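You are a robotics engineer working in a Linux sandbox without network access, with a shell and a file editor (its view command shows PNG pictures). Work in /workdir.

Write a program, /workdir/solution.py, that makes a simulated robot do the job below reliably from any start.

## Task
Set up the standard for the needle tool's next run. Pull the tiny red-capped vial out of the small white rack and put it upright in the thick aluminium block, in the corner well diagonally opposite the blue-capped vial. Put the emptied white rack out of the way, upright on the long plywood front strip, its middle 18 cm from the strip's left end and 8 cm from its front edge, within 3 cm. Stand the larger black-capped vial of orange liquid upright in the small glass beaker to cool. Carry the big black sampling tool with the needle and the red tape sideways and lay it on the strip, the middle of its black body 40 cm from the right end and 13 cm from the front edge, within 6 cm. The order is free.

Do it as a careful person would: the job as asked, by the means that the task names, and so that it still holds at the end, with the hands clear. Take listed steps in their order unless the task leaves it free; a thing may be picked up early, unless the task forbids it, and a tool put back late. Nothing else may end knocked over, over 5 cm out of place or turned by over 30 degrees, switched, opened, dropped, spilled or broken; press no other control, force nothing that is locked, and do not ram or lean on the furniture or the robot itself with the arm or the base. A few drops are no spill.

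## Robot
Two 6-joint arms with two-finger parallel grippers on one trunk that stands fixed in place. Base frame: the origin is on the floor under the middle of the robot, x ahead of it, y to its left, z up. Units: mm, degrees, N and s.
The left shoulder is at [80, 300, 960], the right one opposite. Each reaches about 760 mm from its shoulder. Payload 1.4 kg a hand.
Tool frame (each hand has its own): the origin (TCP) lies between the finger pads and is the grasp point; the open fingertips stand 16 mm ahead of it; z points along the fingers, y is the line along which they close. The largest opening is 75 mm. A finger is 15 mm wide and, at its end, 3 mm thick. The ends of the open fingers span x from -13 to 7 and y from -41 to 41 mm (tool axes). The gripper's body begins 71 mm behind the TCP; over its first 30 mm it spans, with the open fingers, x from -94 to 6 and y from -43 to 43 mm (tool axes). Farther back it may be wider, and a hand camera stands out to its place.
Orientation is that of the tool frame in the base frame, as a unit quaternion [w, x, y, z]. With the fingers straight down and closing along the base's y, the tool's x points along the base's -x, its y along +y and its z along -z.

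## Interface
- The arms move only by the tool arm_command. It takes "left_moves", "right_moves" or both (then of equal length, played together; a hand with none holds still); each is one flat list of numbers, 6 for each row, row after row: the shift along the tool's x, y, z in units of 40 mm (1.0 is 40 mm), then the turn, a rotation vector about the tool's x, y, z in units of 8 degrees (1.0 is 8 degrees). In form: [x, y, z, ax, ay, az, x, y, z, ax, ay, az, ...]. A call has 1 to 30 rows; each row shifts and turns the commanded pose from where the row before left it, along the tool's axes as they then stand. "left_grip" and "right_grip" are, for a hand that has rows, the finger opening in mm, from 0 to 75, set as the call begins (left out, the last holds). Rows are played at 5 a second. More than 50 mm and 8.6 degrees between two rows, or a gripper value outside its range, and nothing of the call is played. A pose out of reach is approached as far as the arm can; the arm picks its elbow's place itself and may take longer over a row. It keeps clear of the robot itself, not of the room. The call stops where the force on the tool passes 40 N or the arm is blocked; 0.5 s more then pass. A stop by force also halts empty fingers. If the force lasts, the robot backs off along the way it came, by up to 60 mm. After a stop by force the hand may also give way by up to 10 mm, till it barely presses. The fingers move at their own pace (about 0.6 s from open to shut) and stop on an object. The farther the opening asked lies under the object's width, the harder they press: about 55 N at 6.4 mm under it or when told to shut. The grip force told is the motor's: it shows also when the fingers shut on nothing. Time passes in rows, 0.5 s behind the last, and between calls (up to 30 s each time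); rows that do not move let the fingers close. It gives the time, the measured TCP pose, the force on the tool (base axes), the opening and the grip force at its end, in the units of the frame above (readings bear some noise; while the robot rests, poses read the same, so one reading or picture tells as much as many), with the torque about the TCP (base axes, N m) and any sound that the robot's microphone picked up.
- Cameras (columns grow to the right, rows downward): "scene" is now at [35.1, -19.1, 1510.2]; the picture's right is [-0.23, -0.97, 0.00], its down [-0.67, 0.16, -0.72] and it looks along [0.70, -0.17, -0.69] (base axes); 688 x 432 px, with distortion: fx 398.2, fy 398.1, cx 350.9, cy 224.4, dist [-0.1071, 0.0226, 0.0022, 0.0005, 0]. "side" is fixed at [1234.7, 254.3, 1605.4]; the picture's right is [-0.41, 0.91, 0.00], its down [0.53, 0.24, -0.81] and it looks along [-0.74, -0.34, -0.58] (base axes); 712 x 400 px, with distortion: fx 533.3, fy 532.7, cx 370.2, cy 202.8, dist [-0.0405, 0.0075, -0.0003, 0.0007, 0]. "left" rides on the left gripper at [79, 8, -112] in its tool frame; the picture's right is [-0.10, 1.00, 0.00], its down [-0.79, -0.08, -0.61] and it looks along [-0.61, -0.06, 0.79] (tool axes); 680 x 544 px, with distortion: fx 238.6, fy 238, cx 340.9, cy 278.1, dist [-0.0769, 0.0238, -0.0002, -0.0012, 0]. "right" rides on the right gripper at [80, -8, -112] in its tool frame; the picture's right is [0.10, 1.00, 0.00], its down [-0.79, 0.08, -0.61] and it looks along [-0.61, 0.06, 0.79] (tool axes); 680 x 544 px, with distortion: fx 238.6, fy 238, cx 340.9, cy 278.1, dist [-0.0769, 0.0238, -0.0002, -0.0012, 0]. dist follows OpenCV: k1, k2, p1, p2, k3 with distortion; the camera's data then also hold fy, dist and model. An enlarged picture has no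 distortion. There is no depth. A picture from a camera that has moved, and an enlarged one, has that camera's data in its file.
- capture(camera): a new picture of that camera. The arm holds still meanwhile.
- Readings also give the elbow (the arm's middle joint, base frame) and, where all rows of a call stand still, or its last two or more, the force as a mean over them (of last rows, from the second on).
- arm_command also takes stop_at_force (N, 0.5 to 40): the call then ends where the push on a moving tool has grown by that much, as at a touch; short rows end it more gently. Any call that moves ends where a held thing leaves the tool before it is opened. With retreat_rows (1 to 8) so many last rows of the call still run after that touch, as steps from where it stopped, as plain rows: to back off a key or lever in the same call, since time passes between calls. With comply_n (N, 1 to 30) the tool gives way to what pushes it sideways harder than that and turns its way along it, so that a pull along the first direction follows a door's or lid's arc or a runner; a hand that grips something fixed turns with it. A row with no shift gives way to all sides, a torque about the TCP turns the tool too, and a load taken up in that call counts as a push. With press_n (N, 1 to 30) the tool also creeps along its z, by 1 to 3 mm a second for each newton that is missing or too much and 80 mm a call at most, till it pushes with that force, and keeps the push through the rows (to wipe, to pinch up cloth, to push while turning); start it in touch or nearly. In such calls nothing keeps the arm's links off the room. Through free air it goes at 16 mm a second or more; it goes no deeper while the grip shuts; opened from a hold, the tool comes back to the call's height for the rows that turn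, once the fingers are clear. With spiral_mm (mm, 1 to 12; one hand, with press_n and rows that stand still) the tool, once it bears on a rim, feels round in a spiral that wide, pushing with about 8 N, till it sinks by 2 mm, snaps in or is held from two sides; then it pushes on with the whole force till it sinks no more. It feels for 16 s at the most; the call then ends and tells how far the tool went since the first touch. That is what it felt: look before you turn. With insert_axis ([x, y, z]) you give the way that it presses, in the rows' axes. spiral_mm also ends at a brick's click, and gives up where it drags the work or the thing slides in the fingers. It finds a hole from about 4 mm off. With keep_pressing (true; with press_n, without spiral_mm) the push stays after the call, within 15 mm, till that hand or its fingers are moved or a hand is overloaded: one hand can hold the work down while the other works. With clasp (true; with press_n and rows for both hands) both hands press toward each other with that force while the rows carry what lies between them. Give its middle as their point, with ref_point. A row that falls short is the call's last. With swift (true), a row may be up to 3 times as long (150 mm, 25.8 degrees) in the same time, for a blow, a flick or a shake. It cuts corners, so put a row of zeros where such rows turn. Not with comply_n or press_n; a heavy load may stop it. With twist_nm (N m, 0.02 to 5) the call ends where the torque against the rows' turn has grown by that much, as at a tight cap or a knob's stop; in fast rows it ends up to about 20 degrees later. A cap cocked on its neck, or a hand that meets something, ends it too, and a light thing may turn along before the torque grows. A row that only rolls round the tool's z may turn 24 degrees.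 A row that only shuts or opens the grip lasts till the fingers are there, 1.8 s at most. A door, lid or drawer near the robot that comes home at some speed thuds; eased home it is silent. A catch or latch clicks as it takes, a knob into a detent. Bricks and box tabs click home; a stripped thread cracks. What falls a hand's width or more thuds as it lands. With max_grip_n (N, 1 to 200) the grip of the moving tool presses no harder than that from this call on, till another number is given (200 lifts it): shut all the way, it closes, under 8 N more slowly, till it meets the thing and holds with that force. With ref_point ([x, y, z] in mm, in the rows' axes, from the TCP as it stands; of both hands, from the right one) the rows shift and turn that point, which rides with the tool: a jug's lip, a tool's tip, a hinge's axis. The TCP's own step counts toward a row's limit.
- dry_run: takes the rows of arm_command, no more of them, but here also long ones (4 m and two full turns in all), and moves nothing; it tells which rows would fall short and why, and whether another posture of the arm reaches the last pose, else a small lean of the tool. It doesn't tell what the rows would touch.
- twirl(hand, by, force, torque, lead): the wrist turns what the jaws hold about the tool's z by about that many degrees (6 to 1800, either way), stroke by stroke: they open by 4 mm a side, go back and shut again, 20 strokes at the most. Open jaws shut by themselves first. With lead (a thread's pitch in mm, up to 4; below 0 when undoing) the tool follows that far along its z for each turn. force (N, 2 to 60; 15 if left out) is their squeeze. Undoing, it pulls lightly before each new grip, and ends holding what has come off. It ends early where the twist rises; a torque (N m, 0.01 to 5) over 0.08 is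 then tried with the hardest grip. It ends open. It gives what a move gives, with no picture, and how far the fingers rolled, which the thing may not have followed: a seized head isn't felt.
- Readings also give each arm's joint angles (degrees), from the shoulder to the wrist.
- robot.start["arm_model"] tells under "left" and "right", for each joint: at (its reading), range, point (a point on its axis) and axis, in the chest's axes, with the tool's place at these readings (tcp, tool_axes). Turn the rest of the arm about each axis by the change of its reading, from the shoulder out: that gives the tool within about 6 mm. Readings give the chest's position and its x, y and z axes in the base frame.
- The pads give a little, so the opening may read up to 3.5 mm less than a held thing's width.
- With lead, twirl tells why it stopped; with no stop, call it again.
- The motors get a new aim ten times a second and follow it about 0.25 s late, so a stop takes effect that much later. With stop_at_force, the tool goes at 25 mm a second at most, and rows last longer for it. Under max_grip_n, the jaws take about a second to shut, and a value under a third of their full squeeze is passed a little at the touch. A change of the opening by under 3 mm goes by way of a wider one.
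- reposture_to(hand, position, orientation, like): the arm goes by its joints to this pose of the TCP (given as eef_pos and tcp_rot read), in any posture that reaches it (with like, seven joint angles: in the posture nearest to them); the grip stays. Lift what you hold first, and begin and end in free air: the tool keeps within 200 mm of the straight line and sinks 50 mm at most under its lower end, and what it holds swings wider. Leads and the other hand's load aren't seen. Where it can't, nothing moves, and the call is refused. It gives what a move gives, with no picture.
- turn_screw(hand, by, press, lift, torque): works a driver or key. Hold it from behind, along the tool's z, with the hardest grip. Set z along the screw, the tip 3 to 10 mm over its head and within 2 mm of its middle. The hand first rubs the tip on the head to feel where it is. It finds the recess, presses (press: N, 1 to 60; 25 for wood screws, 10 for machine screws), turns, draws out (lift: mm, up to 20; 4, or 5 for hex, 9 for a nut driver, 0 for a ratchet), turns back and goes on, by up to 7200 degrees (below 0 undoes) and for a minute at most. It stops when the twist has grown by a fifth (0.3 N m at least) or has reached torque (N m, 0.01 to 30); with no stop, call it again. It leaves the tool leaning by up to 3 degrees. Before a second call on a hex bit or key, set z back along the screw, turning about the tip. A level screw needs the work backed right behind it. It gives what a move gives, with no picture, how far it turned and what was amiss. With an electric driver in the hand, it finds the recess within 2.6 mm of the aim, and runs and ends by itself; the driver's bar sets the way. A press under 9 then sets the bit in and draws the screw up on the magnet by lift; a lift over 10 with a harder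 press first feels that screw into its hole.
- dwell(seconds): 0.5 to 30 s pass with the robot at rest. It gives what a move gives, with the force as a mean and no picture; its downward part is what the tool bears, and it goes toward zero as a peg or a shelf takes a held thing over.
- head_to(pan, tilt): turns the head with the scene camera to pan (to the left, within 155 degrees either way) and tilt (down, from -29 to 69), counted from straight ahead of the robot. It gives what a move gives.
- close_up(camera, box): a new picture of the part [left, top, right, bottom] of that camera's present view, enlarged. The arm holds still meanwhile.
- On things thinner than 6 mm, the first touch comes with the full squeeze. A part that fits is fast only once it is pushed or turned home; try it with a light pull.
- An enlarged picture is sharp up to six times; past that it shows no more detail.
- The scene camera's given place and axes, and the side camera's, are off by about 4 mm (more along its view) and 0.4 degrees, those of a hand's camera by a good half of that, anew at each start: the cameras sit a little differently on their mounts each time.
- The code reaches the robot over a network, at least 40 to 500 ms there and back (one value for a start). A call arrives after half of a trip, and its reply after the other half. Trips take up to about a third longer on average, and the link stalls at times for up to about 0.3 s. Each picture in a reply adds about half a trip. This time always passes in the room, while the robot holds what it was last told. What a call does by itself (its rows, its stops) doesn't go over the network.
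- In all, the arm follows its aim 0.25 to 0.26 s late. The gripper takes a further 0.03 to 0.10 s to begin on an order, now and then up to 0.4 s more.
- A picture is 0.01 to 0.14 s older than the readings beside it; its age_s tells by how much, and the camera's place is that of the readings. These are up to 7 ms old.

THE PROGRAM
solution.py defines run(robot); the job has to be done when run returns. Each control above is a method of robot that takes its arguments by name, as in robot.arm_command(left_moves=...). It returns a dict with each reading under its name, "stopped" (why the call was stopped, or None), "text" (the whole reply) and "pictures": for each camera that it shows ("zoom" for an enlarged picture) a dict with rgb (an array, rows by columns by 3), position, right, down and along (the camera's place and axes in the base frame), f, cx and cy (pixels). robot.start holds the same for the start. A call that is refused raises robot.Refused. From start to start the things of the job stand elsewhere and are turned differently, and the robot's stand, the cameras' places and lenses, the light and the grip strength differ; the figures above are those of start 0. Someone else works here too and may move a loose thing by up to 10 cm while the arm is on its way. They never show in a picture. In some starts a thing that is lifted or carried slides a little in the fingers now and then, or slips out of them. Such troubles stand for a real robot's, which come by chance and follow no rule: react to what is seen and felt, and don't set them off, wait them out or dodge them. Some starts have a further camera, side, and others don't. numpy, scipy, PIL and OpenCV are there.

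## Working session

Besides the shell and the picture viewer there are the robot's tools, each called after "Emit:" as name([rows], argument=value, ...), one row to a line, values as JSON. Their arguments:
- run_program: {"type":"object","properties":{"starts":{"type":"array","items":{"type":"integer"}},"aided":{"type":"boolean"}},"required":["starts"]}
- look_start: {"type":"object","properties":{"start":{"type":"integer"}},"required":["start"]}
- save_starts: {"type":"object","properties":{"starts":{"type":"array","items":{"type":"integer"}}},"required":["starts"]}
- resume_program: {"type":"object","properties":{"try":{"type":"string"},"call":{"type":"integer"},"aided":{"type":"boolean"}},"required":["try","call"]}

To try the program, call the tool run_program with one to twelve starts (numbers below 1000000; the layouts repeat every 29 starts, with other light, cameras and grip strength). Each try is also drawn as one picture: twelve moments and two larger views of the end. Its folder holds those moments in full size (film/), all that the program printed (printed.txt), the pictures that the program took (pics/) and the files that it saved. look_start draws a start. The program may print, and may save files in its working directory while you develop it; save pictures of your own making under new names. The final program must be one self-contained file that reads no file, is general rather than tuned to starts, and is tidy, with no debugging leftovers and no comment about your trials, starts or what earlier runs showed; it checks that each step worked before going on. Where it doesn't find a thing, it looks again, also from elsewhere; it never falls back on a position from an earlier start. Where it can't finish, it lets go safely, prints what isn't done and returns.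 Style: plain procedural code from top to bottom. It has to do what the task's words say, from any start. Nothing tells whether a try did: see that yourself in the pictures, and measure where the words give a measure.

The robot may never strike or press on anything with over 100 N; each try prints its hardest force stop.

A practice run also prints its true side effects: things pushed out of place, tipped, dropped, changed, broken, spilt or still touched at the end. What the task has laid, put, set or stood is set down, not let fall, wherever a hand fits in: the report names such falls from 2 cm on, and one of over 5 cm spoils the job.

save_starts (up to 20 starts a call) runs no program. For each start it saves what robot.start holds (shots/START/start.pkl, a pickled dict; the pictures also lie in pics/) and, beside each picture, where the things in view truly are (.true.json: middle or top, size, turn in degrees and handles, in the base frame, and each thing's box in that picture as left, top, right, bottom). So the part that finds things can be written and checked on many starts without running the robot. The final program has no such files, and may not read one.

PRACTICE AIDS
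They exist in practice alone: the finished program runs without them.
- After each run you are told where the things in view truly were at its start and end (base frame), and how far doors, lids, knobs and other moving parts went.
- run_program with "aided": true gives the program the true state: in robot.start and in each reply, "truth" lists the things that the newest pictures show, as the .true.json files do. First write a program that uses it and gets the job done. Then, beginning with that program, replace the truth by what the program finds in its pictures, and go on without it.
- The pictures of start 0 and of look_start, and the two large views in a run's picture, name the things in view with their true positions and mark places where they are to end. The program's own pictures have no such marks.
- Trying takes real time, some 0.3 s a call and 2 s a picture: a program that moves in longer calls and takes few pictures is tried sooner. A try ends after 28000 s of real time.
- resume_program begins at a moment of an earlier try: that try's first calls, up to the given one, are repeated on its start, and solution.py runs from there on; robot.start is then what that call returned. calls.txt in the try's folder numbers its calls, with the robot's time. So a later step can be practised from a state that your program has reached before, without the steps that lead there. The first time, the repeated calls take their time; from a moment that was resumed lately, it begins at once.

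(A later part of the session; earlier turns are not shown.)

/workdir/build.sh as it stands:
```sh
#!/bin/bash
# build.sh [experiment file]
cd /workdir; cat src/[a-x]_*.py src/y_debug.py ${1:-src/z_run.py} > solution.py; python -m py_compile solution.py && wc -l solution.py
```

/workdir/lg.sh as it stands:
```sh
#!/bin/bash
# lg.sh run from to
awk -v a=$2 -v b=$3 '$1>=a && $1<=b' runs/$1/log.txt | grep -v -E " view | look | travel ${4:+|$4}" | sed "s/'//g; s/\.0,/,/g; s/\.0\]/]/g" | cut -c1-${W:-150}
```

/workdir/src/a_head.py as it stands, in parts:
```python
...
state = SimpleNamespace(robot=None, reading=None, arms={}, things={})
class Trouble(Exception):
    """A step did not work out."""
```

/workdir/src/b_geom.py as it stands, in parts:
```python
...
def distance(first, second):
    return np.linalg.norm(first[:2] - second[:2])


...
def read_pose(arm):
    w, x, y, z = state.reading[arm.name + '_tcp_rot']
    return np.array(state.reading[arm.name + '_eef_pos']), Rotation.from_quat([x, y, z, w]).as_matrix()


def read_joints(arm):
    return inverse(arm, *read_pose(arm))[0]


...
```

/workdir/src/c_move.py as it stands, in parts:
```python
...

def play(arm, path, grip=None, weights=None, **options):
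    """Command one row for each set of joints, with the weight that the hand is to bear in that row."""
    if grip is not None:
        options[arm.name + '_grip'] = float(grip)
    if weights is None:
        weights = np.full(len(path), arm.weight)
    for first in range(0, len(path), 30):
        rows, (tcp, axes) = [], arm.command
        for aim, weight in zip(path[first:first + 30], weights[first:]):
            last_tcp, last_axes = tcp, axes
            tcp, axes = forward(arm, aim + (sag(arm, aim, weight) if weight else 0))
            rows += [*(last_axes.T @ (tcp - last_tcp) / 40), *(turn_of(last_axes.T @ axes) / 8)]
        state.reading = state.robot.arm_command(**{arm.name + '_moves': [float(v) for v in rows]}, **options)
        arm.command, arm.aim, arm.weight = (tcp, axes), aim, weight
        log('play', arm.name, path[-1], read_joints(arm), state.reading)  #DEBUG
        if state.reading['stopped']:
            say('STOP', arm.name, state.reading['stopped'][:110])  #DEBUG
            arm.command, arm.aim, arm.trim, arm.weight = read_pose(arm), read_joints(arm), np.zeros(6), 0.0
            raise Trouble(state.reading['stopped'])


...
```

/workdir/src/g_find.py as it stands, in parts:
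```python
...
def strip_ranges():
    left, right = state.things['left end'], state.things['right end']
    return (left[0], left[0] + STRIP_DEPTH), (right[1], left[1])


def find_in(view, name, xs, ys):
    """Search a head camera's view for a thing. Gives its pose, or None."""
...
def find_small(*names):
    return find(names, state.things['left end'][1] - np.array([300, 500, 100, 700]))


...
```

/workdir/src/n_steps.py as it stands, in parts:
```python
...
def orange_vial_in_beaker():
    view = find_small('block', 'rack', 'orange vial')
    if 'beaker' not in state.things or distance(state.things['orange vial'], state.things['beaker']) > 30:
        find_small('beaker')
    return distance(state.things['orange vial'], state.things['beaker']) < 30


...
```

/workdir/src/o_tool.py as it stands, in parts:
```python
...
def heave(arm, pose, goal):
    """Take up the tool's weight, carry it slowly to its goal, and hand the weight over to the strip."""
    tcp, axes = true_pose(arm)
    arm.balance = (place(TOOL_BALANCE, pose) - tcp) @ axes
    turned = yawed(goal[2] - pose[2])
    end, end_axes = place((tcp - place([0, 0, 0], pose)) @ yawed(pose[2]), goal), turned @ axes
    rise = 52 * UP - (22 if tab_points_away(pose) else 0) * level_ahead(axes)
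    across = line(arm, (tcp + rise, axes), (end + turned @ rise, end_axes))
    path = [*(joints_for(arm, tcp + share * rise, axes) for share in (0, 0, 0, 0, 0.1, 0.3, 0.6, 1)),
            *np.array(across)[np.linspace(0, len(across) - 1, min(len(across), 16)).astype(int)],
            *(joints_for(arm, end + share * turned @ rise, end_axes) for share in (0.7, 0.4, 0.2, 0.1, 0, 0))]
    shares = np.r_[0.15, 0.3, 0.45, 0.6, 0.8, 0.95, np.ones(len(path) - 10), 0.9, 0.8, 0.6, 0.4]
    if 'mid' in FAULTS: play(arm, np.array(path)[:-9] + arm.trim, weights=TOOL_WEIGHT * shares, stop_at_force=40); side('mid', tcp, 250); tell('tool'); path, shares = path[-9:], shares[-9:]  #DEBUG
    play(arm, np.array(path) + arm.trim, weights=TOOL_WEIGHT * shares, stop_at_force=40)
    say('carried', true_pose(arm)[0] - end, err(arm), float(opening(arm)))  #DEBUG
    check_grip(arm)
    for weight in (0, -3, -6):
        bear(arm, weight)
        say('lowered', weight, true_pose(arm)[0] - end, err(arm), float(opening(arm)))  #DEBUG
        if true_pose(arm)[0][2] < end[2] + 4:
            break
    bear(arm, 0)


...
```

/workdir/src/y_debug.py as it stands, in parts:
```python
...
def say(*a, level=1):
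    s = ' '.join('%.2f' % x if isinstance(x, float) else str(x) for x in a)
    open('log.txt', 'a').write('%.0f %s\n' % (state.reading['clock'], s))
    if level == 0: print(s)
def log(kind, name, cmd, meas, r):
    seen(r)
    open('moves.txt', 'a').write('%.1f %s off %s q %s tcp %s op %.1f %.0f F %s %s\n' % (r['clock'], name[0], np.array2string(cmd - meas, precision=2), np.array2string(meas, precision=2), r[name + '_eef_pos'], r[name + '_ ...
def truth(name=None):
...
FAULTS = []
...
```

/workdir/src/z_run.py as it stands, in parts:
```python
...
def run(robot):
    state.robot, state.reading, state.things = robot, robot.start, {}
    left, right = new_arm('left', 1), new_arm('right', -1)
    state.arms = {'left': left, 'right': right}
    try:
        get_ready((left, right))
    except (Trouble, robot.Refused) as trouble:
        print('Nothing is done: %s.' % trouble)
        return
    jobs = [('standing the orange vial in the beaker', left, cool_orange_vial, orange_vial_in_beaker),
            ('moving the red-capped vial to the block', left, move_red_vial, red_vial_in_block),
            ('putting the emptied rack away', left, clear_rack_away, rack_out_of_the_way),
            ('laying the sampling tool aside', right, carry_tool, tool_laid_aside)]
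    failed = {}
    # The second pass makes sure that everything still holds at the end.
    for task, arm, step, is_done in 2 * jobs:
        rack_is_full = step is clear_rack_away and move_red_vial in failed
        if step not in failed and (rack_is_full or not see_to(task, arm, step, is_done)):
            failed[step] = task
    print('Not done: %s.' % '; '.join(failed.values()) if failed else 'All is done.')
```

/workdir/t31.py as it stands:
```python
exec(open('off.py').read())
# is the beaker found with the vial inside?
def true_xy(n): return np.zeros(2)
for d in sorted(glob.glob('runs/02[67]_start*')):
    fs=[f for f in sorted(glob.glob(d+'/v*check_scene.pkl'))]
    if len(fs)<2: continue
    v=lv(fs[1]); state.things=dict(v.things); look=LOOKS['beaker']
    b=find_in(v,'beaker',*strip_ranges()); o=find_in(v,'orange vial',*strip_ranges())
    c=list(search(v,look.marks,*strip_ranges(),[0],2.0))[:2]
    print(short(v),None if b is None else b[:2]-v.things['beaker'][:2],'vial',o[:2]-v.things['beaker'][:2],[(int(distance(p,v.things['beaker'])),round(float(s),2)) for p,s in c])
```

```bash
cd /workdir; sed -i 's/v=lv(fs\[1\])/fs=[f for f in fs if int(os.path.basename(f)[1:4])>14]\n    if not fs: continue\n    v=lv(fs[0])/' t31.py; python t31.py
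```

```text
026_s1/v024_check_scene [1.6 0.3] vial [8.2 2.4] [(5, 0.63), (17, 0.59)]
026_s2/v024_check_scene None vial [ 8.6 -0.3] [(2, 0.65), (89, 0.56)]
026_s3/v024_check_scene [0.2 0.4] vial [ 9.7 -1.1] [(125, 0.57), (8, 0.56)]
026_s4/v024_check_scene None vial [ 9.3 -0.8] [(6, 0.61), (116, 0.54)]
026_s6/v024_check_scene None vial [10.6 -4.4] [(226, 0.62), (153, 0.57)]
026_s7/v024_check_scene [0.6 0.1] vial [9.3 1.5] [(3, 0.66), (95, 0.55)]
026_s8/v024_check_scene [1.6 0.2] vial [ 7.9 -1. ] [(3, 0.73), (237, 0.57)]
026_s9/v024_check_scene [0.3 0.1] vial [12.6  1.5] [(5, 0.58), (266, 0.54)]
027_s10/v024_check_scene None vial [11.  -2.5] [(134, 0.57), (193, 0.55)]
027_s11/v025_check_scene None vial [ 6.5 -2. ] [(4, 0.64), (147, 0.53)]
027_s12/v024_check_scene [0.2 0.2] vial [ 9.3 -5.3] [(9, 0.61), (160, 0.58)]
027_s13/v024_check_scene [0.5 0.3] vial [10.8 -2.1] [(10, 0.58), (97, 0.56)]
027_s15/v024_check_scene [1.8 0.5] vial [10.1 -4.3] [(3, 0.64), (203, 0.55)]
027_s16/v024_check_scene [-1.6  0. ] vial [ 8.4 -3.7] [(1, 0.63), (185, 0.53)]
027_s17/v024_check_scene None vial [ 7.7 -1.8] [(8, 0.62), (148, 0.57)]
027_s18/v024_check_scene None vial [13.1 -2.5] [(3, 0.63), (96, 0.59)]
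027_s19/v024_check_scene [0.7 0.2] vial [ 9.4 -1.5] [(7, 0.67), (170, 0.57)]
027_s20/v024_check_scene None vial [ 9.1 -6.8] [(4, 0.6), (173, 0.56)]
027_s21/v024_check_scene [ 0.5 -0.2] vial [ 8.8 -2.8] [(3, 0.56), (136, 0.53)]
027_s22/v024_check_scene None vial [12.5 -4.2] [(198, 0.56), (113, 0.54)]
```

```bash
cd /workdir; python - <<'E'
f='src/n_steps.py'; s=open(f).read()
a="""    if 'beaker' not in state.things or distance(state.things['orange vial'], state.things['beaker']) > 30:
        find_small('beaker')
"""
b="""    beaker = find_in(view, 'beaker', *strip_ranges())
    if beaker is not None:
        state.things['beaker'] = beaker
    elif distance(state.things['orange vial'], state.things['beaker']) > 30:
        find_small('beaker')
"""
assert a in s; open(f,'w').write(s.replace(a,b))
E
sed -i "s/^FAULTS = .*/FAULTS = ['beaker', 'block', 'orange back', 'red back', 'rack back', 'mid']/" src/y_debug.py; ./build.sh
```

```text
1385 solution.py
```

Emit:
run_program(starts=[20,7,22], aided=true)

```text
start 20: the program ran to its end; ended at 1036 s after 433 calls; force stops 0; side effects: none; picture: runs/028_start20/film.png
truly, at the start (base frame, mm): red-capped standard vial middle [606.0, 371.0, 926.0], turned -90.0 degrees; front right well of the vial block top [573.0, 45.0, 926.0], turned -90.0 degrees; reaction vial middle [480.0, 170.0, 942.0], turned -90.0 degrees; small beaker middle [470.0, 31.0, 944.0], turned 86.0 degrees; white vial rack middle [642.0, 353.0, 915.0], turned -90.0 degrees; plywood front strip top [571.0, -135.0, 907.0], turned -90.0 degrees; needle sampling tool middle [593.0, -235.0, 948.0], turned 168.0 degrees; reaction vial cap middle [480.0, 170.0, 975.0], turned -90.0 degrees; solvent vial cap middle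 [544.0, -289.0, 961.0], turned 168.0 degrees; solvent vial middle [545.0, -282.0, 961.0], turned 168.0 degrees; solvent vial cap middle [595.0, -300.0, 961.0], turned 168.0 degrees; solvent vial middle [597.0, -294.0, 961.0], turned 168.0 degrees; vial cap middle [606.0, 371.0, 942.0], turned -90.0 degrees; aluminum vial block middle [600.0, 90.0, 927.0], turned -90.0 degrees; sample vial middle [627.0, 135.0, 942.0], turned -90.0 degrees; vial cap middle [627.0, 135.0, 958.0], turned -90.0 degrees
truly, at the end (base frame, mm): red-capped standard vial middle [573.0, 45.0, 942.0], turned -125.0 degrees; front right well of the vial block top [573.0, 45.0, 926.0], turned -90.0 degrees; reaction vial middle [473.0, 26.0, 946.0], turned -106.0 degrees; small beaker middle [470.0, 31.0, 944.0], turned 86.0 degrees; white vial rack middle [526.0, 322.0, 915.0], turned -90.0 degrees; plywood front strip top [571.0, -135.0, 907.0], turned -90.0 degrees; needle sampling tool middle [570.0, -305.0, 948.0], turned 175.0 degrees; solvent vial cap middle [529.0, -366.0, 961.0], turned 176.0 degrees; solvent vial middle [529.0, -359.0, 961.0], turned 176.0 degrees; solvent vial cap middle [581.0, -370.0, 961.0], turned 175.0 degrees; solvent vial middle [581.0, -363.0, 961.0], turned 175.0 degrees; lab wipe cloth middle [603.0, 698.0, 872.0]
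truly, parts that move: hotplate power switch turns from -12 (shut) to 12 (open) degrees: 12 at the start, 12 to 12 on the way, 12 at the end; chromatograph power switch turns from -12 (shut) to 12 (open) degrees: 12 at the start, 12 to 12 on the way, 12 at the end; heat knob turns from 0 (shut) to 270 (open) degrees: 0 at the start, 0 to 0 on the way, 0 at the end; stir knob turns from 0 (shut) to 270 (open) degrees: 0 at the start, 0 to 0 on the way, 0 at the end
Looking again: the beaker is not where it was.
Trouble with standing the orange vial in the beaker: made-up fault.
Looking again: the block is not where it was.
Trouble with moving the red-capped vial to the block: made-up fault.
Trouble with putting the emptied rack away: made-up fault.
Trouble with putting the emptied rack away: stopped in row 8 (left hand): the held thing left the tool; the commanded pose is now the measured one.
Trouble with laying the sampling tool aside: stopped in row 14 (right hand): the arm was blocked; the commanded pose is now the measured one.
Trouble with laying the sampling tool aside: the fingers do not hold it.
Trouble with laying the sampling tool aside: the fingers do not hold it.
Trouble with laying the sampling tool aside: the fingers do not hold it.
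Trouble with laying the sampling tool aside: the fingers do not hold it.
Not done: laying the sampling tool aside.

start 7: the program ran to its end; ended at 1168 s after 446 calls; force stops 0; side effects: none; picture: runs/028_start7/film.png
truly, at the start (base frame, mm): red-capped standard vial middle [566.0, 361.0, 926.0], turned -90.0 degrees; front right well of the vial block top [623.0, 45.0, 926.0], turned -90.0 degrees; reaction vial middle [530.0, 170.0, 942.0], turned -90.0 degrees; small beaker middle [534.0, 104.0, 944.0], turned 108.0 degrees; white vial rack middle [602.0, 343.0, 915.0], turned -90.0 degrees; plywood front strip top [621.0, -135.0, 907.0], turned -90.0 degrees; needle sampling tool middle [679.0, -214.0, 948.0], turned -172.0 degrees; solvent vial middle [651.0, -275.0, 961.0], turned -172.0 degrees; solvent vial cap middle [652.0, -282.0, 961.0], turned -172.0 degrees; solvent vial middle [703.0, -268.0, 961.0], turned -172.0 degrees; solvent vial cap middle [704.0, -274.0, 961.0], turned -172.0 degrees; syringe plunger middle [738.0, -258.0, 931.0], slid to 0.0 (shut 0.0, open 30.0); vial cap middle [566.0, 361.0, 942.0], turned -90.0 degrees; lab wipe cloth middle [653.0, 698.0, 872.0]
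truly, at the end (base frame, mm): red-capped standard vial middle [623.0, 46.0, 942.0], turned -100.0 degrees; front right well of the vial block top [623.0, 45.0, 926.0], turned -90.0 degrees; reaction vial middle [531.0, 104.0, 946.0], turned -49.0 degrees; small beaker middle [534.0, 103.0, 944.0], turned 108.0 degrees; white vial rack middle [571.0, 317.0, 915.0], turned -90.0 degrees; plywood front strip top [621.0, -135.0, 907.0], turned -90.0 degrees; needle sampling tool middle [612.0, -299.0, 948.0], turned -178.0 degrees; solvent vial cap middle [578.0, -364.0, 961.0], turned -178.0 degrees; solvent vial middle [578.0, -358.0, 961.0], turned -178.0 degrees; solvent vial cap middle [630.0, -362.0, 961.0], turned -178.0 degrees
truly, parts that move: syringe plunger slides from 0 (shut) to 30 (open) mm: 0 at the start, 0 to 0 on the way, 0 at the end; hotplate power switch turns from -12 (shut) to 12 (open) degrees: 12 at the start, 12 to 12 on the way, 12 at the end; heat knob turns from 0 (shut) to 270 (open) degrees: 0 at the start, 0 to 0 on the way, 0 at the end; stir knob turns from 0 (shut) to 270 (open) degrees: 0 at the start, 0 to 0 on the way, 0 at the end
Looking again: the beaker is not where it was.
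Trouble with standing the orange vial in the beaker: made-up fault.
Looking again: the block is not where it was.
Trouble with moving the red-capped vial to the block: made-up fault.
Trouble with putting the emptied rack away: made-up fault.
Trouble with laying the sampling tool aside: stopped in row 14 (right hand): the arm was blocked; the commanded pose is now the measured one.
Trouble with laying the sampling tool aside: stopped in row 8 (right hand): the arm was blocked; the commanded pose is now the measured one.
Trouble with laying the sampling tool aside: the fingers do not hold it.
Trouble with laying the sampling tool aside: the fingers do not hold it.
Trouble with laying the sampling tool aside: the fingers do not hold it.
Not done: laying the sampling tool aside.

start 22: the program ran to its end; ended at 668 s after 322 calls; force stops 0; side effects: none; picture: runs/028_start22/film.png
truly, at the start (base frame, mm): red-capped standard vial middle [650.0, 479.0, 926.0], turned -90.0 degrees; front right well of the vial block top [623.0, 145.0, 926.0], turned -90.0 degrees; reaction vial middle [530.0, 270.0, 942.0], turned -90.0 degrees; small beaker middle [519.0, 153.0, 944.0], turned 15.0 degrees; white vial rack middle [686.0, 461.0, 915.0], turned -90.0 degrees; plywood front strip top [621.0, -35.0, 907.0], turned -90.0 degrees; needle sampling tool middle [658.0, -157.0, 948.0], turned 10.0 degrees; syringe plunger middle [597.0, -116.0, 931.0], slid to 0.0 (shut 0.0, open 30.0); solvent vial middle [632.0, -104.0, 961.0], turned 10.0 degrees; solvent vial cap middle [631.0, -98.0, 961.0], turned 10.0 degrees; solvent vial middle [684.0, -95.0, 961.0], turned 10.0 degrees; solvent vial cap middle [683.0, -88.0, 961.0], turned 10.0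 degrees; reaction vial cap middle [530.0, 270.0, 975.0], turned -90.0 degrees; lab wipe cloth middle [653.0, 798.0, 872.0]
truly, at the end (base frame, mm): red-capped standard vial middle [623.0, 145.0, 942.0], turned -134.0 degrees; front right well of the vial block top [623.0, 145.0, 926.0], turned -90.0 degrees; reaction vial middle [524.0, 148.0, 946.0], turned -105.0 degrees; small beaker middle [519.0, 153.0, 944.0], turned 15.0 degrees; white vial rack middle [569.0, 421.0, 915.0], turned -90.0 degrees; plywood front strip top [621.0, -35.0, 907.0], turned -90.0 degrees; needle sampling tool middle [594.0, -294.0, 948.0], turned 0.0 degrees
truly, parts that move: syringe plunger slides from 0 (shut) to 30 (open) mm: 0 at the start, 0 to 0 on the way, 0 at the end; hotplate power switch turns from -12 (shut) to 12 (open) degrees: 12 at the start, 12 to 12 on the way, 12 at the end; chromatograph power switch turns from -12 (shut) to 12 (open) degrees: 12 at the start, 12 to 12 on the way, 12 at the end; heat knob turns from 0 (shut) to 270 (open) degrees: 0 at the start, 0 to 0 on the way, 0 at the end; purge key slides from 0 (shut) to 2 (open) mm: -0 at the start, -0 to -0 on the way, -0 at the end
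Looking again: the beaker is not where it was.
Trouble with standing the orange vial in the beaker: made-up fault.
Looking again: the block is not where it was.
Trouble with moving the red-capped vial to the block: made-up fault.
Trouble with putting the emptied rack away: made-up fault.
All is done.
```

```bash
cd /workdir; for s in 20 7; do echo == $s; t=$(grep -m1 "sight tool" runs/028_start$s/log.txt | cut -d' ' -f1); ./lg.sh 028_start$s $((t-20)) $((t+200)) "settle|solvent|find (block|rack)"; done | cut -c1-135; grep -E "TRUTH tool" runs/028_start22/log.txt
```

```text
== 20
575 find tool body [ 573.4 -291.8  167.9] 0.81 0.61 [-2.1  3.5]
575 find tool [ 568.2 -288.6  167.6] 0.83 0.50 [3.1 0.4]
588 sight tool [-7.8  2.4 -3. ] yaw -0.1 0.79 shift [-7.8  2.4 -3. ]
599 sight tool [1.4 2.3 1.6] yaw -0.1 0.45 shift [-6.4  4.7 -1.4]
604 tab 60 [-0.8 -0.1 -1.6]
606 grasp 25.80 57.50
617 MOVED needle sampling tool [593, -235, 948] -> [568, -305, 953] 176.00 8
617 STOP right stopped in row 14 (right hand): the arm was blocked; the commanded pose is now the measured one
617 TROUBLE stopped in row 14 (right hand): the arm was blocked; the commanded pose is now the measured one
631 find tool body [ 558.7 -354.8  175.1] 0.79 0.57 [-3.8 -5.7]
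631 find tool [ 553.3 -360.5  175.4] 0.91 0.48 [1.6 0. ]
641 sight tool [ 0.1 -1.6  0.5] yaw -0.3 0.82 shift [-6.2  3.1 -0.9]
667 sight tool [-0.1  0.4  0. ] yaw 0.4 0.61 shift [-6.4  3.6 -0.9]
714 tab 60 [18.4  0.9 26.8]
716 grasp 0.00 45.00
716 TROUBLE the fingers do not hold it
729 find tool body [ 558.7 -354.8  175.1] 0.79 0.55 [-3.7 -5.7]
729 find tool [ 553.3 -360.5  175.4] 0.91 0.47 [1.6 0. ]
738 sight tool [-0.1 -0.2 -0.1] yaw -0.1 0.82 shift [-6.5  3.4 -1. ]
764 sight tool [ 0.6 -0.3  0.1] yaw -0.1 0.66 shift [-5.9  3.1 -0.9]
== 7
667 find tool body [ 672.9 -263.9 -171.6] 0.79 0.52 [ 3.8 -7.6]
667 find tool [ 667.8 -269.7 -171.6] 0.90 0.55 [ 9.  -1.7]
682 sight tool [-6.4  6.4  4. ] yaw -0.7 0.82 shift [-6.4  6.4  4. ]
691 sight tool [ 7.5  3.2 -0.9] yaw -0.7 0.49 shift [1.1 9.5 3.1]
703 tab 60 [-1.1 -0.8 -0.2]
705 grasp 26.00 57.80
717 MOVED needle sampling tool [679, -214, 948] -> [639, -300, 963] -177.00 25
717 STOP right stopped in row 14 (right hand): the arm was blocked; the commanded pose is now the measured one
717 TROUBLE stopped in row 14 (right hand): the arm was blocked; the commanded pose is now the measured one
723 MOVED needle sampling tool [640, -300, 961] -> [638, -301, 948] -177.00 0
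732 find tool body [ 628.  -358.7 -176.5] 0.78 0.61 [2.8 0.7]
732 find tool [ 622.5 -355.8 -176.7] 0.93 0.55 [ 8.3 -2.2]
742 sight tool [-5.4 -3.3  1.5] yaw -0.8 0.81 shift [-4.3  6.3  4.6]
770 sight tool [ 7.9  3.  -1.8] yaw -0.8 0.45 shift [3.6 9.2 2.9]
816 tab 60 [ 6.7 -1.2  5.7]
818 grasp 25.90 57.90
827 MOVED needle sampling tool [638, -301, 948] -> [610, -299, 949] -178.00 2
827 STOP right stopped in row 8 (right hand): the arm was blocked; the commanded pose is now the measured one
827 TROUBLE stopped in row 8 (right hand): the arm was blocked; the commanded pose is now the measured one
842 find tool body [ 602.2 -357.6 -177.4] 0.79 0.50 [1.6 1.7]
842 find tool [ 596.9 -354.4 -177.4] 0.95 0.57 [ 6.8 -1.5]
852 sight tool [-8.2 -2.3 -0. ] yaw -0.8 0.83 shift [-4.6  7.   2.9]
880 sight tool [3.3 1.1 0.1] yaw 0.0 0.49 shift [-1.4  8.   3. ]
632 TRUTH tool {'centre': [586.0, -253.0, 991.0], 'yaw': 3.0, 'tilt': 3}
```

```bash
cd /workdir; grep -B1 -A2 blocked runs/028_start20/moves.txt runs/028_start7/moves.txt | sed 's/runs.028_//; s/moves.txt//' | cut -c1-200; grep -A3 -E "^62[0-9].* r .*op 2[56]" runs/028_start22/moves.txt | cut -c1-200; grep -h -E "carried|lowered 0" runs/027*/log.txt | cut -c1-70 | head -24; grep -c . runs/028_start7/calls.txt; grep -i blocked runs/028_start7/calls.txt | cut -c1-300
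```

```text
start20/-606.1 r off [ 0.12  0.48  0.1  -0.13 -0.08 -0.24] q [ 17.43  10.1  114.54   0.08 -25.33  17.6 ] tcp [523.5, -216.5, 964.6] op 25.8 58 F [-2.6, -0.8, 0.6] 
start20/:617.0 r off [-0.15 -1.6  -0.87 -6.46 -0.48 -1.05] q [  1.33   4.02 112.35  13.58  -3.93   5.19] tcp [500.8, -297.2, 980.5] op 25.4 57 F [-0.2, 0.5, -3.4] stopped in row 14 (right hand): the a
start20/-618.8 r off [ 0.03 -0.06 -0.2   0.32 -0.06  0.12] q [  1.31   4.08 112.55  13.27  -3.87   5.07] tcp [501.0, -297.3, 979.5] op 25.8 58 F [-0.3, 0.7, -0.7] 
start20/-620.2 r off [-0.01  0.09 -0.37  0.74  0.03  0.02] q [  1.32   3.99 112.93  12.52  -3.9    5.05] tcp [501.8, -297.3, 979.6] op 25.8 58 F [-1.9, -0.7, -4.4] 
--
start7/-705.4 r off [ 0.12  0.09 -0.46  0.24 -0.18  0.31] q [  8.24  20.26 101.59  -4.19  -0.28   1.1 ] tcp [598.1, -222.2, 979.0] op 26.0 58 F [-1.4, 0.2, 0.5] 
start7/:717.4 r off [-0.06 -1.08  1.23 -1.99 -0.09  0.13] q [-1.4  12.3  99.6   7.5   4.25 -1.57] tcp [573.6, -301.5, 1026.3] op 25.9 58 F [-1.0, 0.2, -1.0] stopped in row 14 (right hand): the arm was
start7/-719.4 r off [-0.12 -0.23 -0.48  0.45  0.13  0.37] q [ -1.28  12.53 100.08   7.05   4.12  -1.93] tcp [573.5, -301.1, 1022.1] op 25.9 58 F [-9.2, 1.6, -2.4] 
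start7/-720.9 r off [-0.09 -0.02  0.11  0.07  0.17  0.01] q [-1.19 12.55 99.97  6.99  3.95 -1.94] tcp [574.1, -300.8, 1023.0] op 25.7 59 F [-6.0, 1.5, -2.5] 
--
start7/-818.2 r off [ 0.46 -0.54  0.79  3.72 -0.46 -0.33] q [ -1.22  11.19 113.58  -8.91   3.18  -0.84] tcp [563.7, -302.2, 984.4] op 25.9 58 F [-2.1, 0.0, 0.5] 
start7/:826.7 r off [ 0.52 -1.41 -2.7  -2.23 -0.76 -0.57] q [ -1.2    8.96 108.59   6.54   3.66  -0.56] tcp [540.4, -300.0, 989.9] op 26.0 57 F [-3.0, -0.1, -4.1] stopped in row 8 (right hand): the ar
start7/-828.7 r off [ 0.05 -0.15 -0.27  0.57  0.01 -0.08] q [ -1.25   9.11 108.85   5.97   3.65  -0.48] tcp [541.1, -300.4, 988.5] op 25.9 58 F [-4.0, -0.1, -1.7] 
start7/-830.3 r off [ 0.03 -0.16  0.19  0.22 -0.03  0.01] q [ -1.28   9.26 108.66   5.75   3.68  -0.48] tcp [542.6, -300.6, 989.3] op 25.9 58 F [-1.6, 0.6, -3.7] 
622.4 r off [ 0.2   0.16 -0.34  0.51 -0.48 -0.22] q [12.69 55.06 44.21 27.69 -2.71 -0.08] tcp [699.1, -164.2, 951.6] op 25.6 58 F [3.4, 0.1, -0.4] 
632.4 r off [ 0.12 -0.61  0.56 -0.42 -0.22  0.16] q [ 4.57 41.69 56.35 29.6  -0.57 -1.59] tcp [668.3, -254.3, 1000.8] op 25.7 58 F [12.9, 2.0, -4.9] 
639.2 r off [ 0.1   1.06  0.34 -2.29 -0.35 -0.03] q [ 0.18 43.6  62.38 22.09  0.86 -2.21] tcp [676.2, -297.3, 958.8] op 25.6 58 F [-11.5, 0.4, -5.5] 
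641.2 r off [ 0.13  1.03 -0.16 -1.76 -0.21 -0.06] q [ 0.15 43.62 62.88 21.56  0.73 -2.17] tcp [676.2, -297.9, 956.4] op 25.7 58 F [-2.7, 0.7, 1.4] 
384 carried [ 6.7  8.1 31.3] 6mm 1.4deg 25.40
387 lowered 0 [ 5.4  4.9 15.3] 13mm 2.2deg 25.40
375 carried [-1.3 -0.3  5.1] 44mm 8.2deg 25.80
377 lowered 0 [-2.   0.4  3.2] 3mm 0.9deg 25.80
421 carried [-3.4 -0.5  9.3] 26mm 5.2deg 25.70
423 lowered 0 [-2.9 -1.3  6.3] 7mm 0.5deg 25.70
354 carried [-2.3  0.  22.5] 14mm 3.7deg 26.00
356 lowered 0 [ 0.7 -1.  16.7] 19mm 1.9deg 26.00
375 carried [-2.9 -1.7  2.2] 41mm 6.3deg 25.70
377 lowered 0 [-3.5 -2.   0.3] 5mm 1.0deg 25.70
300 carried [14.  -0.8 33.2] 10mm 2.0deg 25.90
303 lowered 0 [12.6 -1.8 30.4] 33mm 6.1deg 25.90
356 carried [-3.8 -0.8 12.5] 21mm 4.6deg 25.80
359 lowered 0 [-1.6 -1.4  7.2] 8mm 0.4deg 25.90
317 carried [-1.6  0.7  5.4] 42mm 8.1deg 26.10
319 lowered 0 [-1.9  0.9  3.8] 4mm 0.9deg 26.10
442 carried [-5.6  1.1  4.6] 35mm 6.4deg 25.80
444 lowered 0 [-5.5 -0.5  2.9] 6mm 1.6deg 25.80
316 carried [-3.  -1.3  4.2] 42mm 7.9deg 25.80
318 lowered 0 [-3.3 -0.4  2.4] 3mm 0.8deg 25.80
427 carried [-8.4  0.  10.8] 29mm 6.1deg 25.70
429 lowered 0 [-7.4 -0.2  8.2] 6mm 1.0deg 25.80
446
```

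```bash
cd /workdir; python - <<'E'
def sub(f,a,b):
    s=open(f).read(); assert a in s,(f,a); open(f,'w').write(s.replace(a,b,1))
sub('src/c_move.py','''            arm.command, arm.aim, arm.trim, arm.weight = read_pose(arm), read_joints(arm), np.zeros(6), 0.0
            raise Trouble(state.reading['stopped'])
''','''            reason = state.reading['stopped']
            start_afresh(arm)
            raise Trouble(reason)
''')
sub('src/c_move.py','''def play(arm, path,''','''def start_afresh(arm):
    """After a stop the arm may have sunk from its commanded pose, so command the pose in which it now is."""
    arm.command, arm.aim, arm.trim, arm.weight = read_pose(arm), read_joints(arm), np.zeros(6), 0.0
    position, orientation, joints = (state.reading[arm.name + key] for key in ('_eef_pos', '_tcp_rot', '_joint angles'))
    state.reading = state.robot.reposture_to(hand=arm.name, position=position, orientation=orientation, like=joints)
    log('afresh', arm.name, arm.aim, read_joints(arm), state.reading); say('AFRESH', state.reading['text'][:200])  #DEBUG


def play(arm, path,''')
sub('src/o_tool.py',"    if 'mid' in FAULTS: play(","    if 'mid' in FAULTS: FAULTS.remove('mid'); play(")
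sub('src/z_run.py',"    failed = {}\n","    jobs = jobs[ONLY]  #DEBUG\n    failed = {}\n")
E
sed -i "s/^FAULTS = .*/FAULTS = ['mid']; ONLY = slice(3, 4)/" src/y_debug.py; ./build.sh
```

```text
1395 solution.py
```

Emit:
run_program(starts=[20,7], aided=true)

```text
start 20: the program ran to its end; ended at 122 s after 54 calls; force stops 0; side effects: none; picture: runs/029_start20/film.png
truly, at the start (base frame, mm): red-capped standard vial middle [606.0, 371.0, 926.0], turned -90.0 degrees; front right well of the vial block top [573.0, 45.0, 926.0], turned -90.0 degrees; reaction vial middle [480.0, 170.0, 942.0], turned -90.0 degrees; small beaker middle [470.0, 31.0, 944.0], turned 86.0 degrees; white vial rack middle [642.0, 353.0, 915.0], turned -90.0 degrees; plywood front strip top [571.0, -135.0, 907.0], turned -90.0 degrees; needle sampling tool middle [593.0, -235.0, 948.0], turned 168.0 degrees; reaction vial cap middle [480.0, 170.0, 975.0], turned -90.0 degrees; solvent vial cap middle [544.0, -289.0, 961.0], turned 168.0 degrees; solvent vial middle [545.0, -282.0, 961.0], turned 168.0 degrees; solvent vial cap middle [595.0, -300.0, 961.0], turned 168.0 degrees; solvent vial middle [597.0, -294.0, 961.0], turned 168.0 degrees; vial cap middle [606.0, 371.0, 942.0], turned -90.0 degrees; aluminum vial block middle [600.0, 90.0, 927.0], turned -90.0 degrees; sample vial middle [627.0, 135.0, 942.0], turned -90.0 degrees; vial cap middle [627.0, 135.0, 958.0], turned -90.0 degrees
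truly, at the end (base frame, mm): red-capped standard vial middle [606.0, 371.0, 926.0], turned -90.0 degrees; front right well of the vial block top [573.0, 45.0, 926.0], turned -90.0 degrees; reaction vial middle [480.0, 170.0, 942.0], turned -90.0 degrees; small beaker middle [470.0, 31.0, 944.0], turned 86.0 degrees; white vial rack middle [642.0, 353.0, 915.0], turned -90.0 degrees; plywood front strip top [571.0, -135.0, 907.0], turned -90.0 degrees; needle sampling tool middle [592.0, -348.0, 948.0], turned 180.0 degrees; solvent vial cap middle [555.0, -411.0, 961.0], turned 179.0 degrees; solvent vial middle [555.0, -404.0, 961.0], turned 179.0 degrees; solvent vial cap middle [608.0, -411.0, 961.0], turned 179.0 degrees; solvent vial middle [608.0, -405.0, 961.0], turned 179.0 degrees; vial cap middle [606.0, 371.0, 942.0], turned -90.0 degrees; lab wipe cloth middle [603.0, 698.0, 872.0]
All is done.

start 7: the program ran to its end; ended at 200 s after 78 calls; force stops 0; side effects: none; picture: runs/029_start7/film.png
truly, at the start (base frame, mm): red-capped standard vial middle [566.0, 361.0, 926.0], turned -90.0 degrees; front right well of the vial block top [623.0, 45.0, 926.0], turned -90.0 degrees; reaction vial middle [530.0, 170.0, 942.0], turned -90.0 degrees; small beaker middle [534.0, 104.0, 944.0], turned 108.0 degrees; white vial rack middle [602.0, 343.0, 915.0], turned -90.0 degrees; plywood front strip top [621.0, -135.0, 907.0], turned -90.0 degrees; needle sampling tool middle [679.0, -214.0, 948.0], turned -172.0 degrees; solvent vial middle [651.0, -275.0, 961.0], turned -172.0 degrees; solvent vial cap middle [652.0, -282.0, 961.0], turned -172.0 degrees; solvent vial middle [703.0, -268.0, 961.0], turned -172.0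 degrees; solvent vial cap middle [704.0, -274.0, 961.0], turned -172.0 degrees; syringe plunger middle [738.0, -258.0, 931.0], slid to 0.0 (shut 0.0, open 30.0); vial cap middle [566.0, 361.0, 942.0], turned -90.0 degrees; lab wipe cloth middle [653.0, 698.0, 872.0]
truly, at the end (base frame, mm): red-capped standard vial middle [566.0, 361.0, 926.0], turned -90.0 degrees; front right well of the vial block top [623.0, 45.0, 926.0], turned -90.0 degrees; reaction vial middle [530.0, 170.0, 942.0], turned -90.0 degrees; small beaker middle [534.0, 104.0, 944.0], turned 108.0 degrees; white vial rack middle [602.0, 343.0, 915.0], turned -90.0 degrees; plywood front strip top [621.0, -135.0, 907.0], turned -90.0 degrees; needle sampling tool middle [638.0, -344.0, 948.0], turned 179.0 degrees; solvent vial cap middle [599.0, -407.0, 961.0], turned 179.0 degrees; solvent vial middle [599.0, -401.0, 961.0], turned 179.0 degrees; vial cap middle [566.0, 361.0, 942.0], turned -90.0 degrees
truly, parts that move: syringe plunger slides from 0 (shut) to 30 (open) mm: 0 at the start, 0 to 0 on the way, 0 at the end
Trouble with laying the sampling tool aside: stopped in row 14 (right hand): the arm was blocked; the commanded pose is now the measured one.
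All is done.
```

```bash
cd /workdir; for s in 20 7; do echo == $s; t=$(grep -m1 "grasp" runs/029_start$s/log.txt | cut -d' ' -f1); ./lg.sh 029_start$s $((t-2)) $((t+200)) "settle|solvent|find (block|rack)"| cut -c1-200; grep -A5 blocked runs/029_start$s/moves.txt | sed 's/q .*tcp/tcp/' | cut -c1-120; done 
```

```text
== 20
74 tab 60 [-1.4  0.2 -0.3]
76 grasp 25.80 58.60
87 MOVED needle sampling tool [593, -235, 948] -> [587, -307, 978] 176.00 24
87 TRUTH tool {centre: [587, -306, 978], yaw: 176, tilt: 24}
95 MOVED needle sampling tool [587, -306, 978] -> [596, -348, 959] 180.00 21
95 carried [12.5 -0.  35.4] 8mm 2.2deg 25.80
97 lowered 0 [11.1  0.8 28.6] 31mm 5.2deg 25.80
100 MOVED needle sampling tool [597, -348, 957] -> [595, -348, 951] 180.00 4
100 lowered -3 [1.4 0.2 7.8] 40mm 7.1deg 25.70
102 lowered -6 [-2.7  0.5 -0.6] 63mm 11.8deg 25.70
116 find tool body [ 585.5 -398.4 -180.1] 0.78 0.59 [-3.7 -6.2]
116 find tool [ 579.9 -404.  -180.4] 0.91 0.50 [ 1.9 -0.6]
116 find tool body [ 585.5 -398.5 -180.1] 0.78 0.59 [-3.7 -6.1]
116 find tool [ 579.9 -404.  -180.4] 0.90 0.49 [ 1.9 -0.6]
== 7
101 tab 60 [-0.1  0.  -1. ]
103 grasp 25.60 58.20
115 MOVED needle sampling tool [681, -214, 948] -> [636, -296, 956] -177.00 14
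115 STOP right stopped in row 14 (right hand): the arm was blocked; the commanded pose is now the measured one
116 AFRESH clock: 115.9
116 TROUBLE stopped in row 14 (right hand): the arm was blocked; the commanded pose is now the measured one
122 MOVED needle sampling tool [636, -296, 956] -> [635, -296, 948] -177.00 0
130 find tool body [ 626.1 -354.2 -176.3] 0.79 0.58 [1.7 1.1]
130 find tool [ 620.3 -351.2 -176.5] 0.94 0.56 [ 7.5 -1.8]
140 sight tool [ 0.1 -0.6  1.3] yaw -0.9 0.80 shift [-4.3  7.1  4. ]
148 sight tool [ 6.2 -0.1 -2.1] yaw 0.0 0.44 shift [1.9 6.9 1.9]
154 tab 60 [-0.4  0.7 -1.3]
156 grasp 26.10 57.90
171 MOVED needle sampling tool [635, -296, 948] -> [645, -343, 957] 180.00 18
171 carried [12.5 -0.3 32.6] 13mm 2.6deg 25.70
174 lowered 0 [11.5 -0.4 30.4] 33mm 5.5deg 25.70
176 MOVED needle sampling tool [645, -344, 957] -> [640, -344, 950] 179.00 3
176 lowered -3 [-0.5  0.4  4.5] 39mm 6.7deg 25.50
178 lowered -6 [-3.9  0.2 -2. ] 65mm 11.9deg 25.50
193 find tool body [ 625.4 -395.4  180.1] 0.78 0.55 [ 1.4 -5. ]
193 find tool [ 619.5 -397.7  179.8] 0.97 0.58 [ 7.3 -2.7]
193 find tool body [ 625.4 -395.2  180.1] 0.78 0.55 [ 1.4 -5.2]
193 find tool [ 619.5 -397.7  179.9] 0.94 0.58 [ 7.3 -2.7]
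114.7 r off [-0.05 -2.01  0.87 -5.42 -0.43 -0.86] tcp [567.5, -298.3, 1003.6] op 25.6 58 F [0.3, 1.3, -2.1] stopped in r
115.9 r off [-0.1  -0.01 -0.22 -0.03  0.08  0.21] tcp [566.6, -297.8, 1001.8] op 25.7 58 F [3.0, 0.0, 1.9] 
117.8 r off [-0.24 -0.12 -0.15 -0.35  0.09  0.35] tcp [566.0, -296.7, 1000.4] op 25.7 58 F [-1.4, -1.3, -0.6] 
119.3 r off [-0.   -0.    0.14 -0.04 -0.05  0.09] tcp [566.4, -296.6, 1001.3] op 25.7 58 F [-0.1, 0.3, 0.0] 
121.8 r off [ 0.12 -0.    0.17 -0.07 -0.25  0.11] tcp [566.4, -297.1, 1001.4] op 38.0 0 F [-0.1, 0.1, 0.2] 
124.4 r off [-0.18 -0.84 -0.61  0.71  0.32 -0.18] tcp [552.5, -297.8, 1044.6] op 38.0 0 F [1.4, -0.6, -3.0] 
```

```bash
cd /workdir; for d in runs/02[67]_start*; do echo -n "${d#runs/} "; grep -m1 "find tool \[" $d/log.txt | sed 's/.*tool \[//; s/\].*//' | awk '{printf "%d  ",$3}'; grep -E "sight tool" $d/log.txt | awk 'NR%2==0' | sed 's/.*sight tool //; s/ shift.*//; s/yaw [-0-9.]* //' | tr '\n' ' '; grep -h "carried" $d/log.txt | sed 's/.*carried//; s/\].*/]/' | tr '\n' ' '; echo; done
```

```text
026_start1 -13  [ 0.3 -2.1 -2.3] 0.65  [-5.6  0.6 14.9] 
026_start2 -169  [ 1.8  1.3 -1.4] 0.60 [ 4.2 -1.8 -1.9] 0.55  [11.8  1.  35.9] 
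026_start3 -1  [1.  0.9 3. ] 0.51 [ 1.4 -4.   0.4] 0.64  [-5.4  1.4 22.7] 
026_start4 -10  [ 4.7 -1.5 -2.7] 0.51 [ 1.3 -0.7  1.5] 0.63  [ 4.2  3.6 33.9] 
026_start6 3  [ 1.9 -0.7  1.1] 0.71  [-0.2 -0.8  3.5] 
026_start7 -171  
026_start8 -13  [0.6 3.8 1.2] 0.73  [-2.6 -0.5  1.2] 
026_start9 -4  [ 1.5  1.1 -0.8] 0.65  [-3.7  1.5  1.7] 
027_start10 -14  [-0.2  1.4 -1.7] 0.76  [ 6.7  8.1 31.3] 
027_start11 161  [ 2.4 -0.1 -0.7] 0.51 [ 1.2 -3.9 -2.6] 0.56  [-1.3 -0.3  5.1] 
027_start12 -10  [ 0.4  0.  -0.9] 0.64  [-3.4 -0.5  9.3] 
027_start13 -4  [-0.1  2.3  0. ] 0.66  [-2.3  0.  22.5] 
027_start15 18  [-0.3 -0.7  0. ] 0.65 [ 0.8  0.6 -0.7] 0.64  [-2.9 -1.7  2.2] 
027_start16 -180  [ 7.3  0.9 -0.3] 0.46  [14.  -0.8 33.2] 
027_start17 0  [ 0.   2.4 -0.3] 0.84  [-3.8 -0.8 12.5] 
027_start18 -179  [ 0.3 -0.6 -0.9] 0.47  [-1.6  0.7  5.4] 
027_start19 8  [ 1.  -1.4  0.5] 0.60 [-1.  -1.4 -0.2] 0.66  [-5.6  1.1  4.6] 
027_start20 167  
027_start21 169  [ 4.7 -1.1 -2.2] 0.44  [-3.  -1.3  4.2] 
027_start22 9  [-23.8   3.7 -16.5] 0.73 [0.7 0.8 0.5] 0.17 [-3.1  0.8 -1.3] 0.72  [-8.4  0.  10.8] 
```

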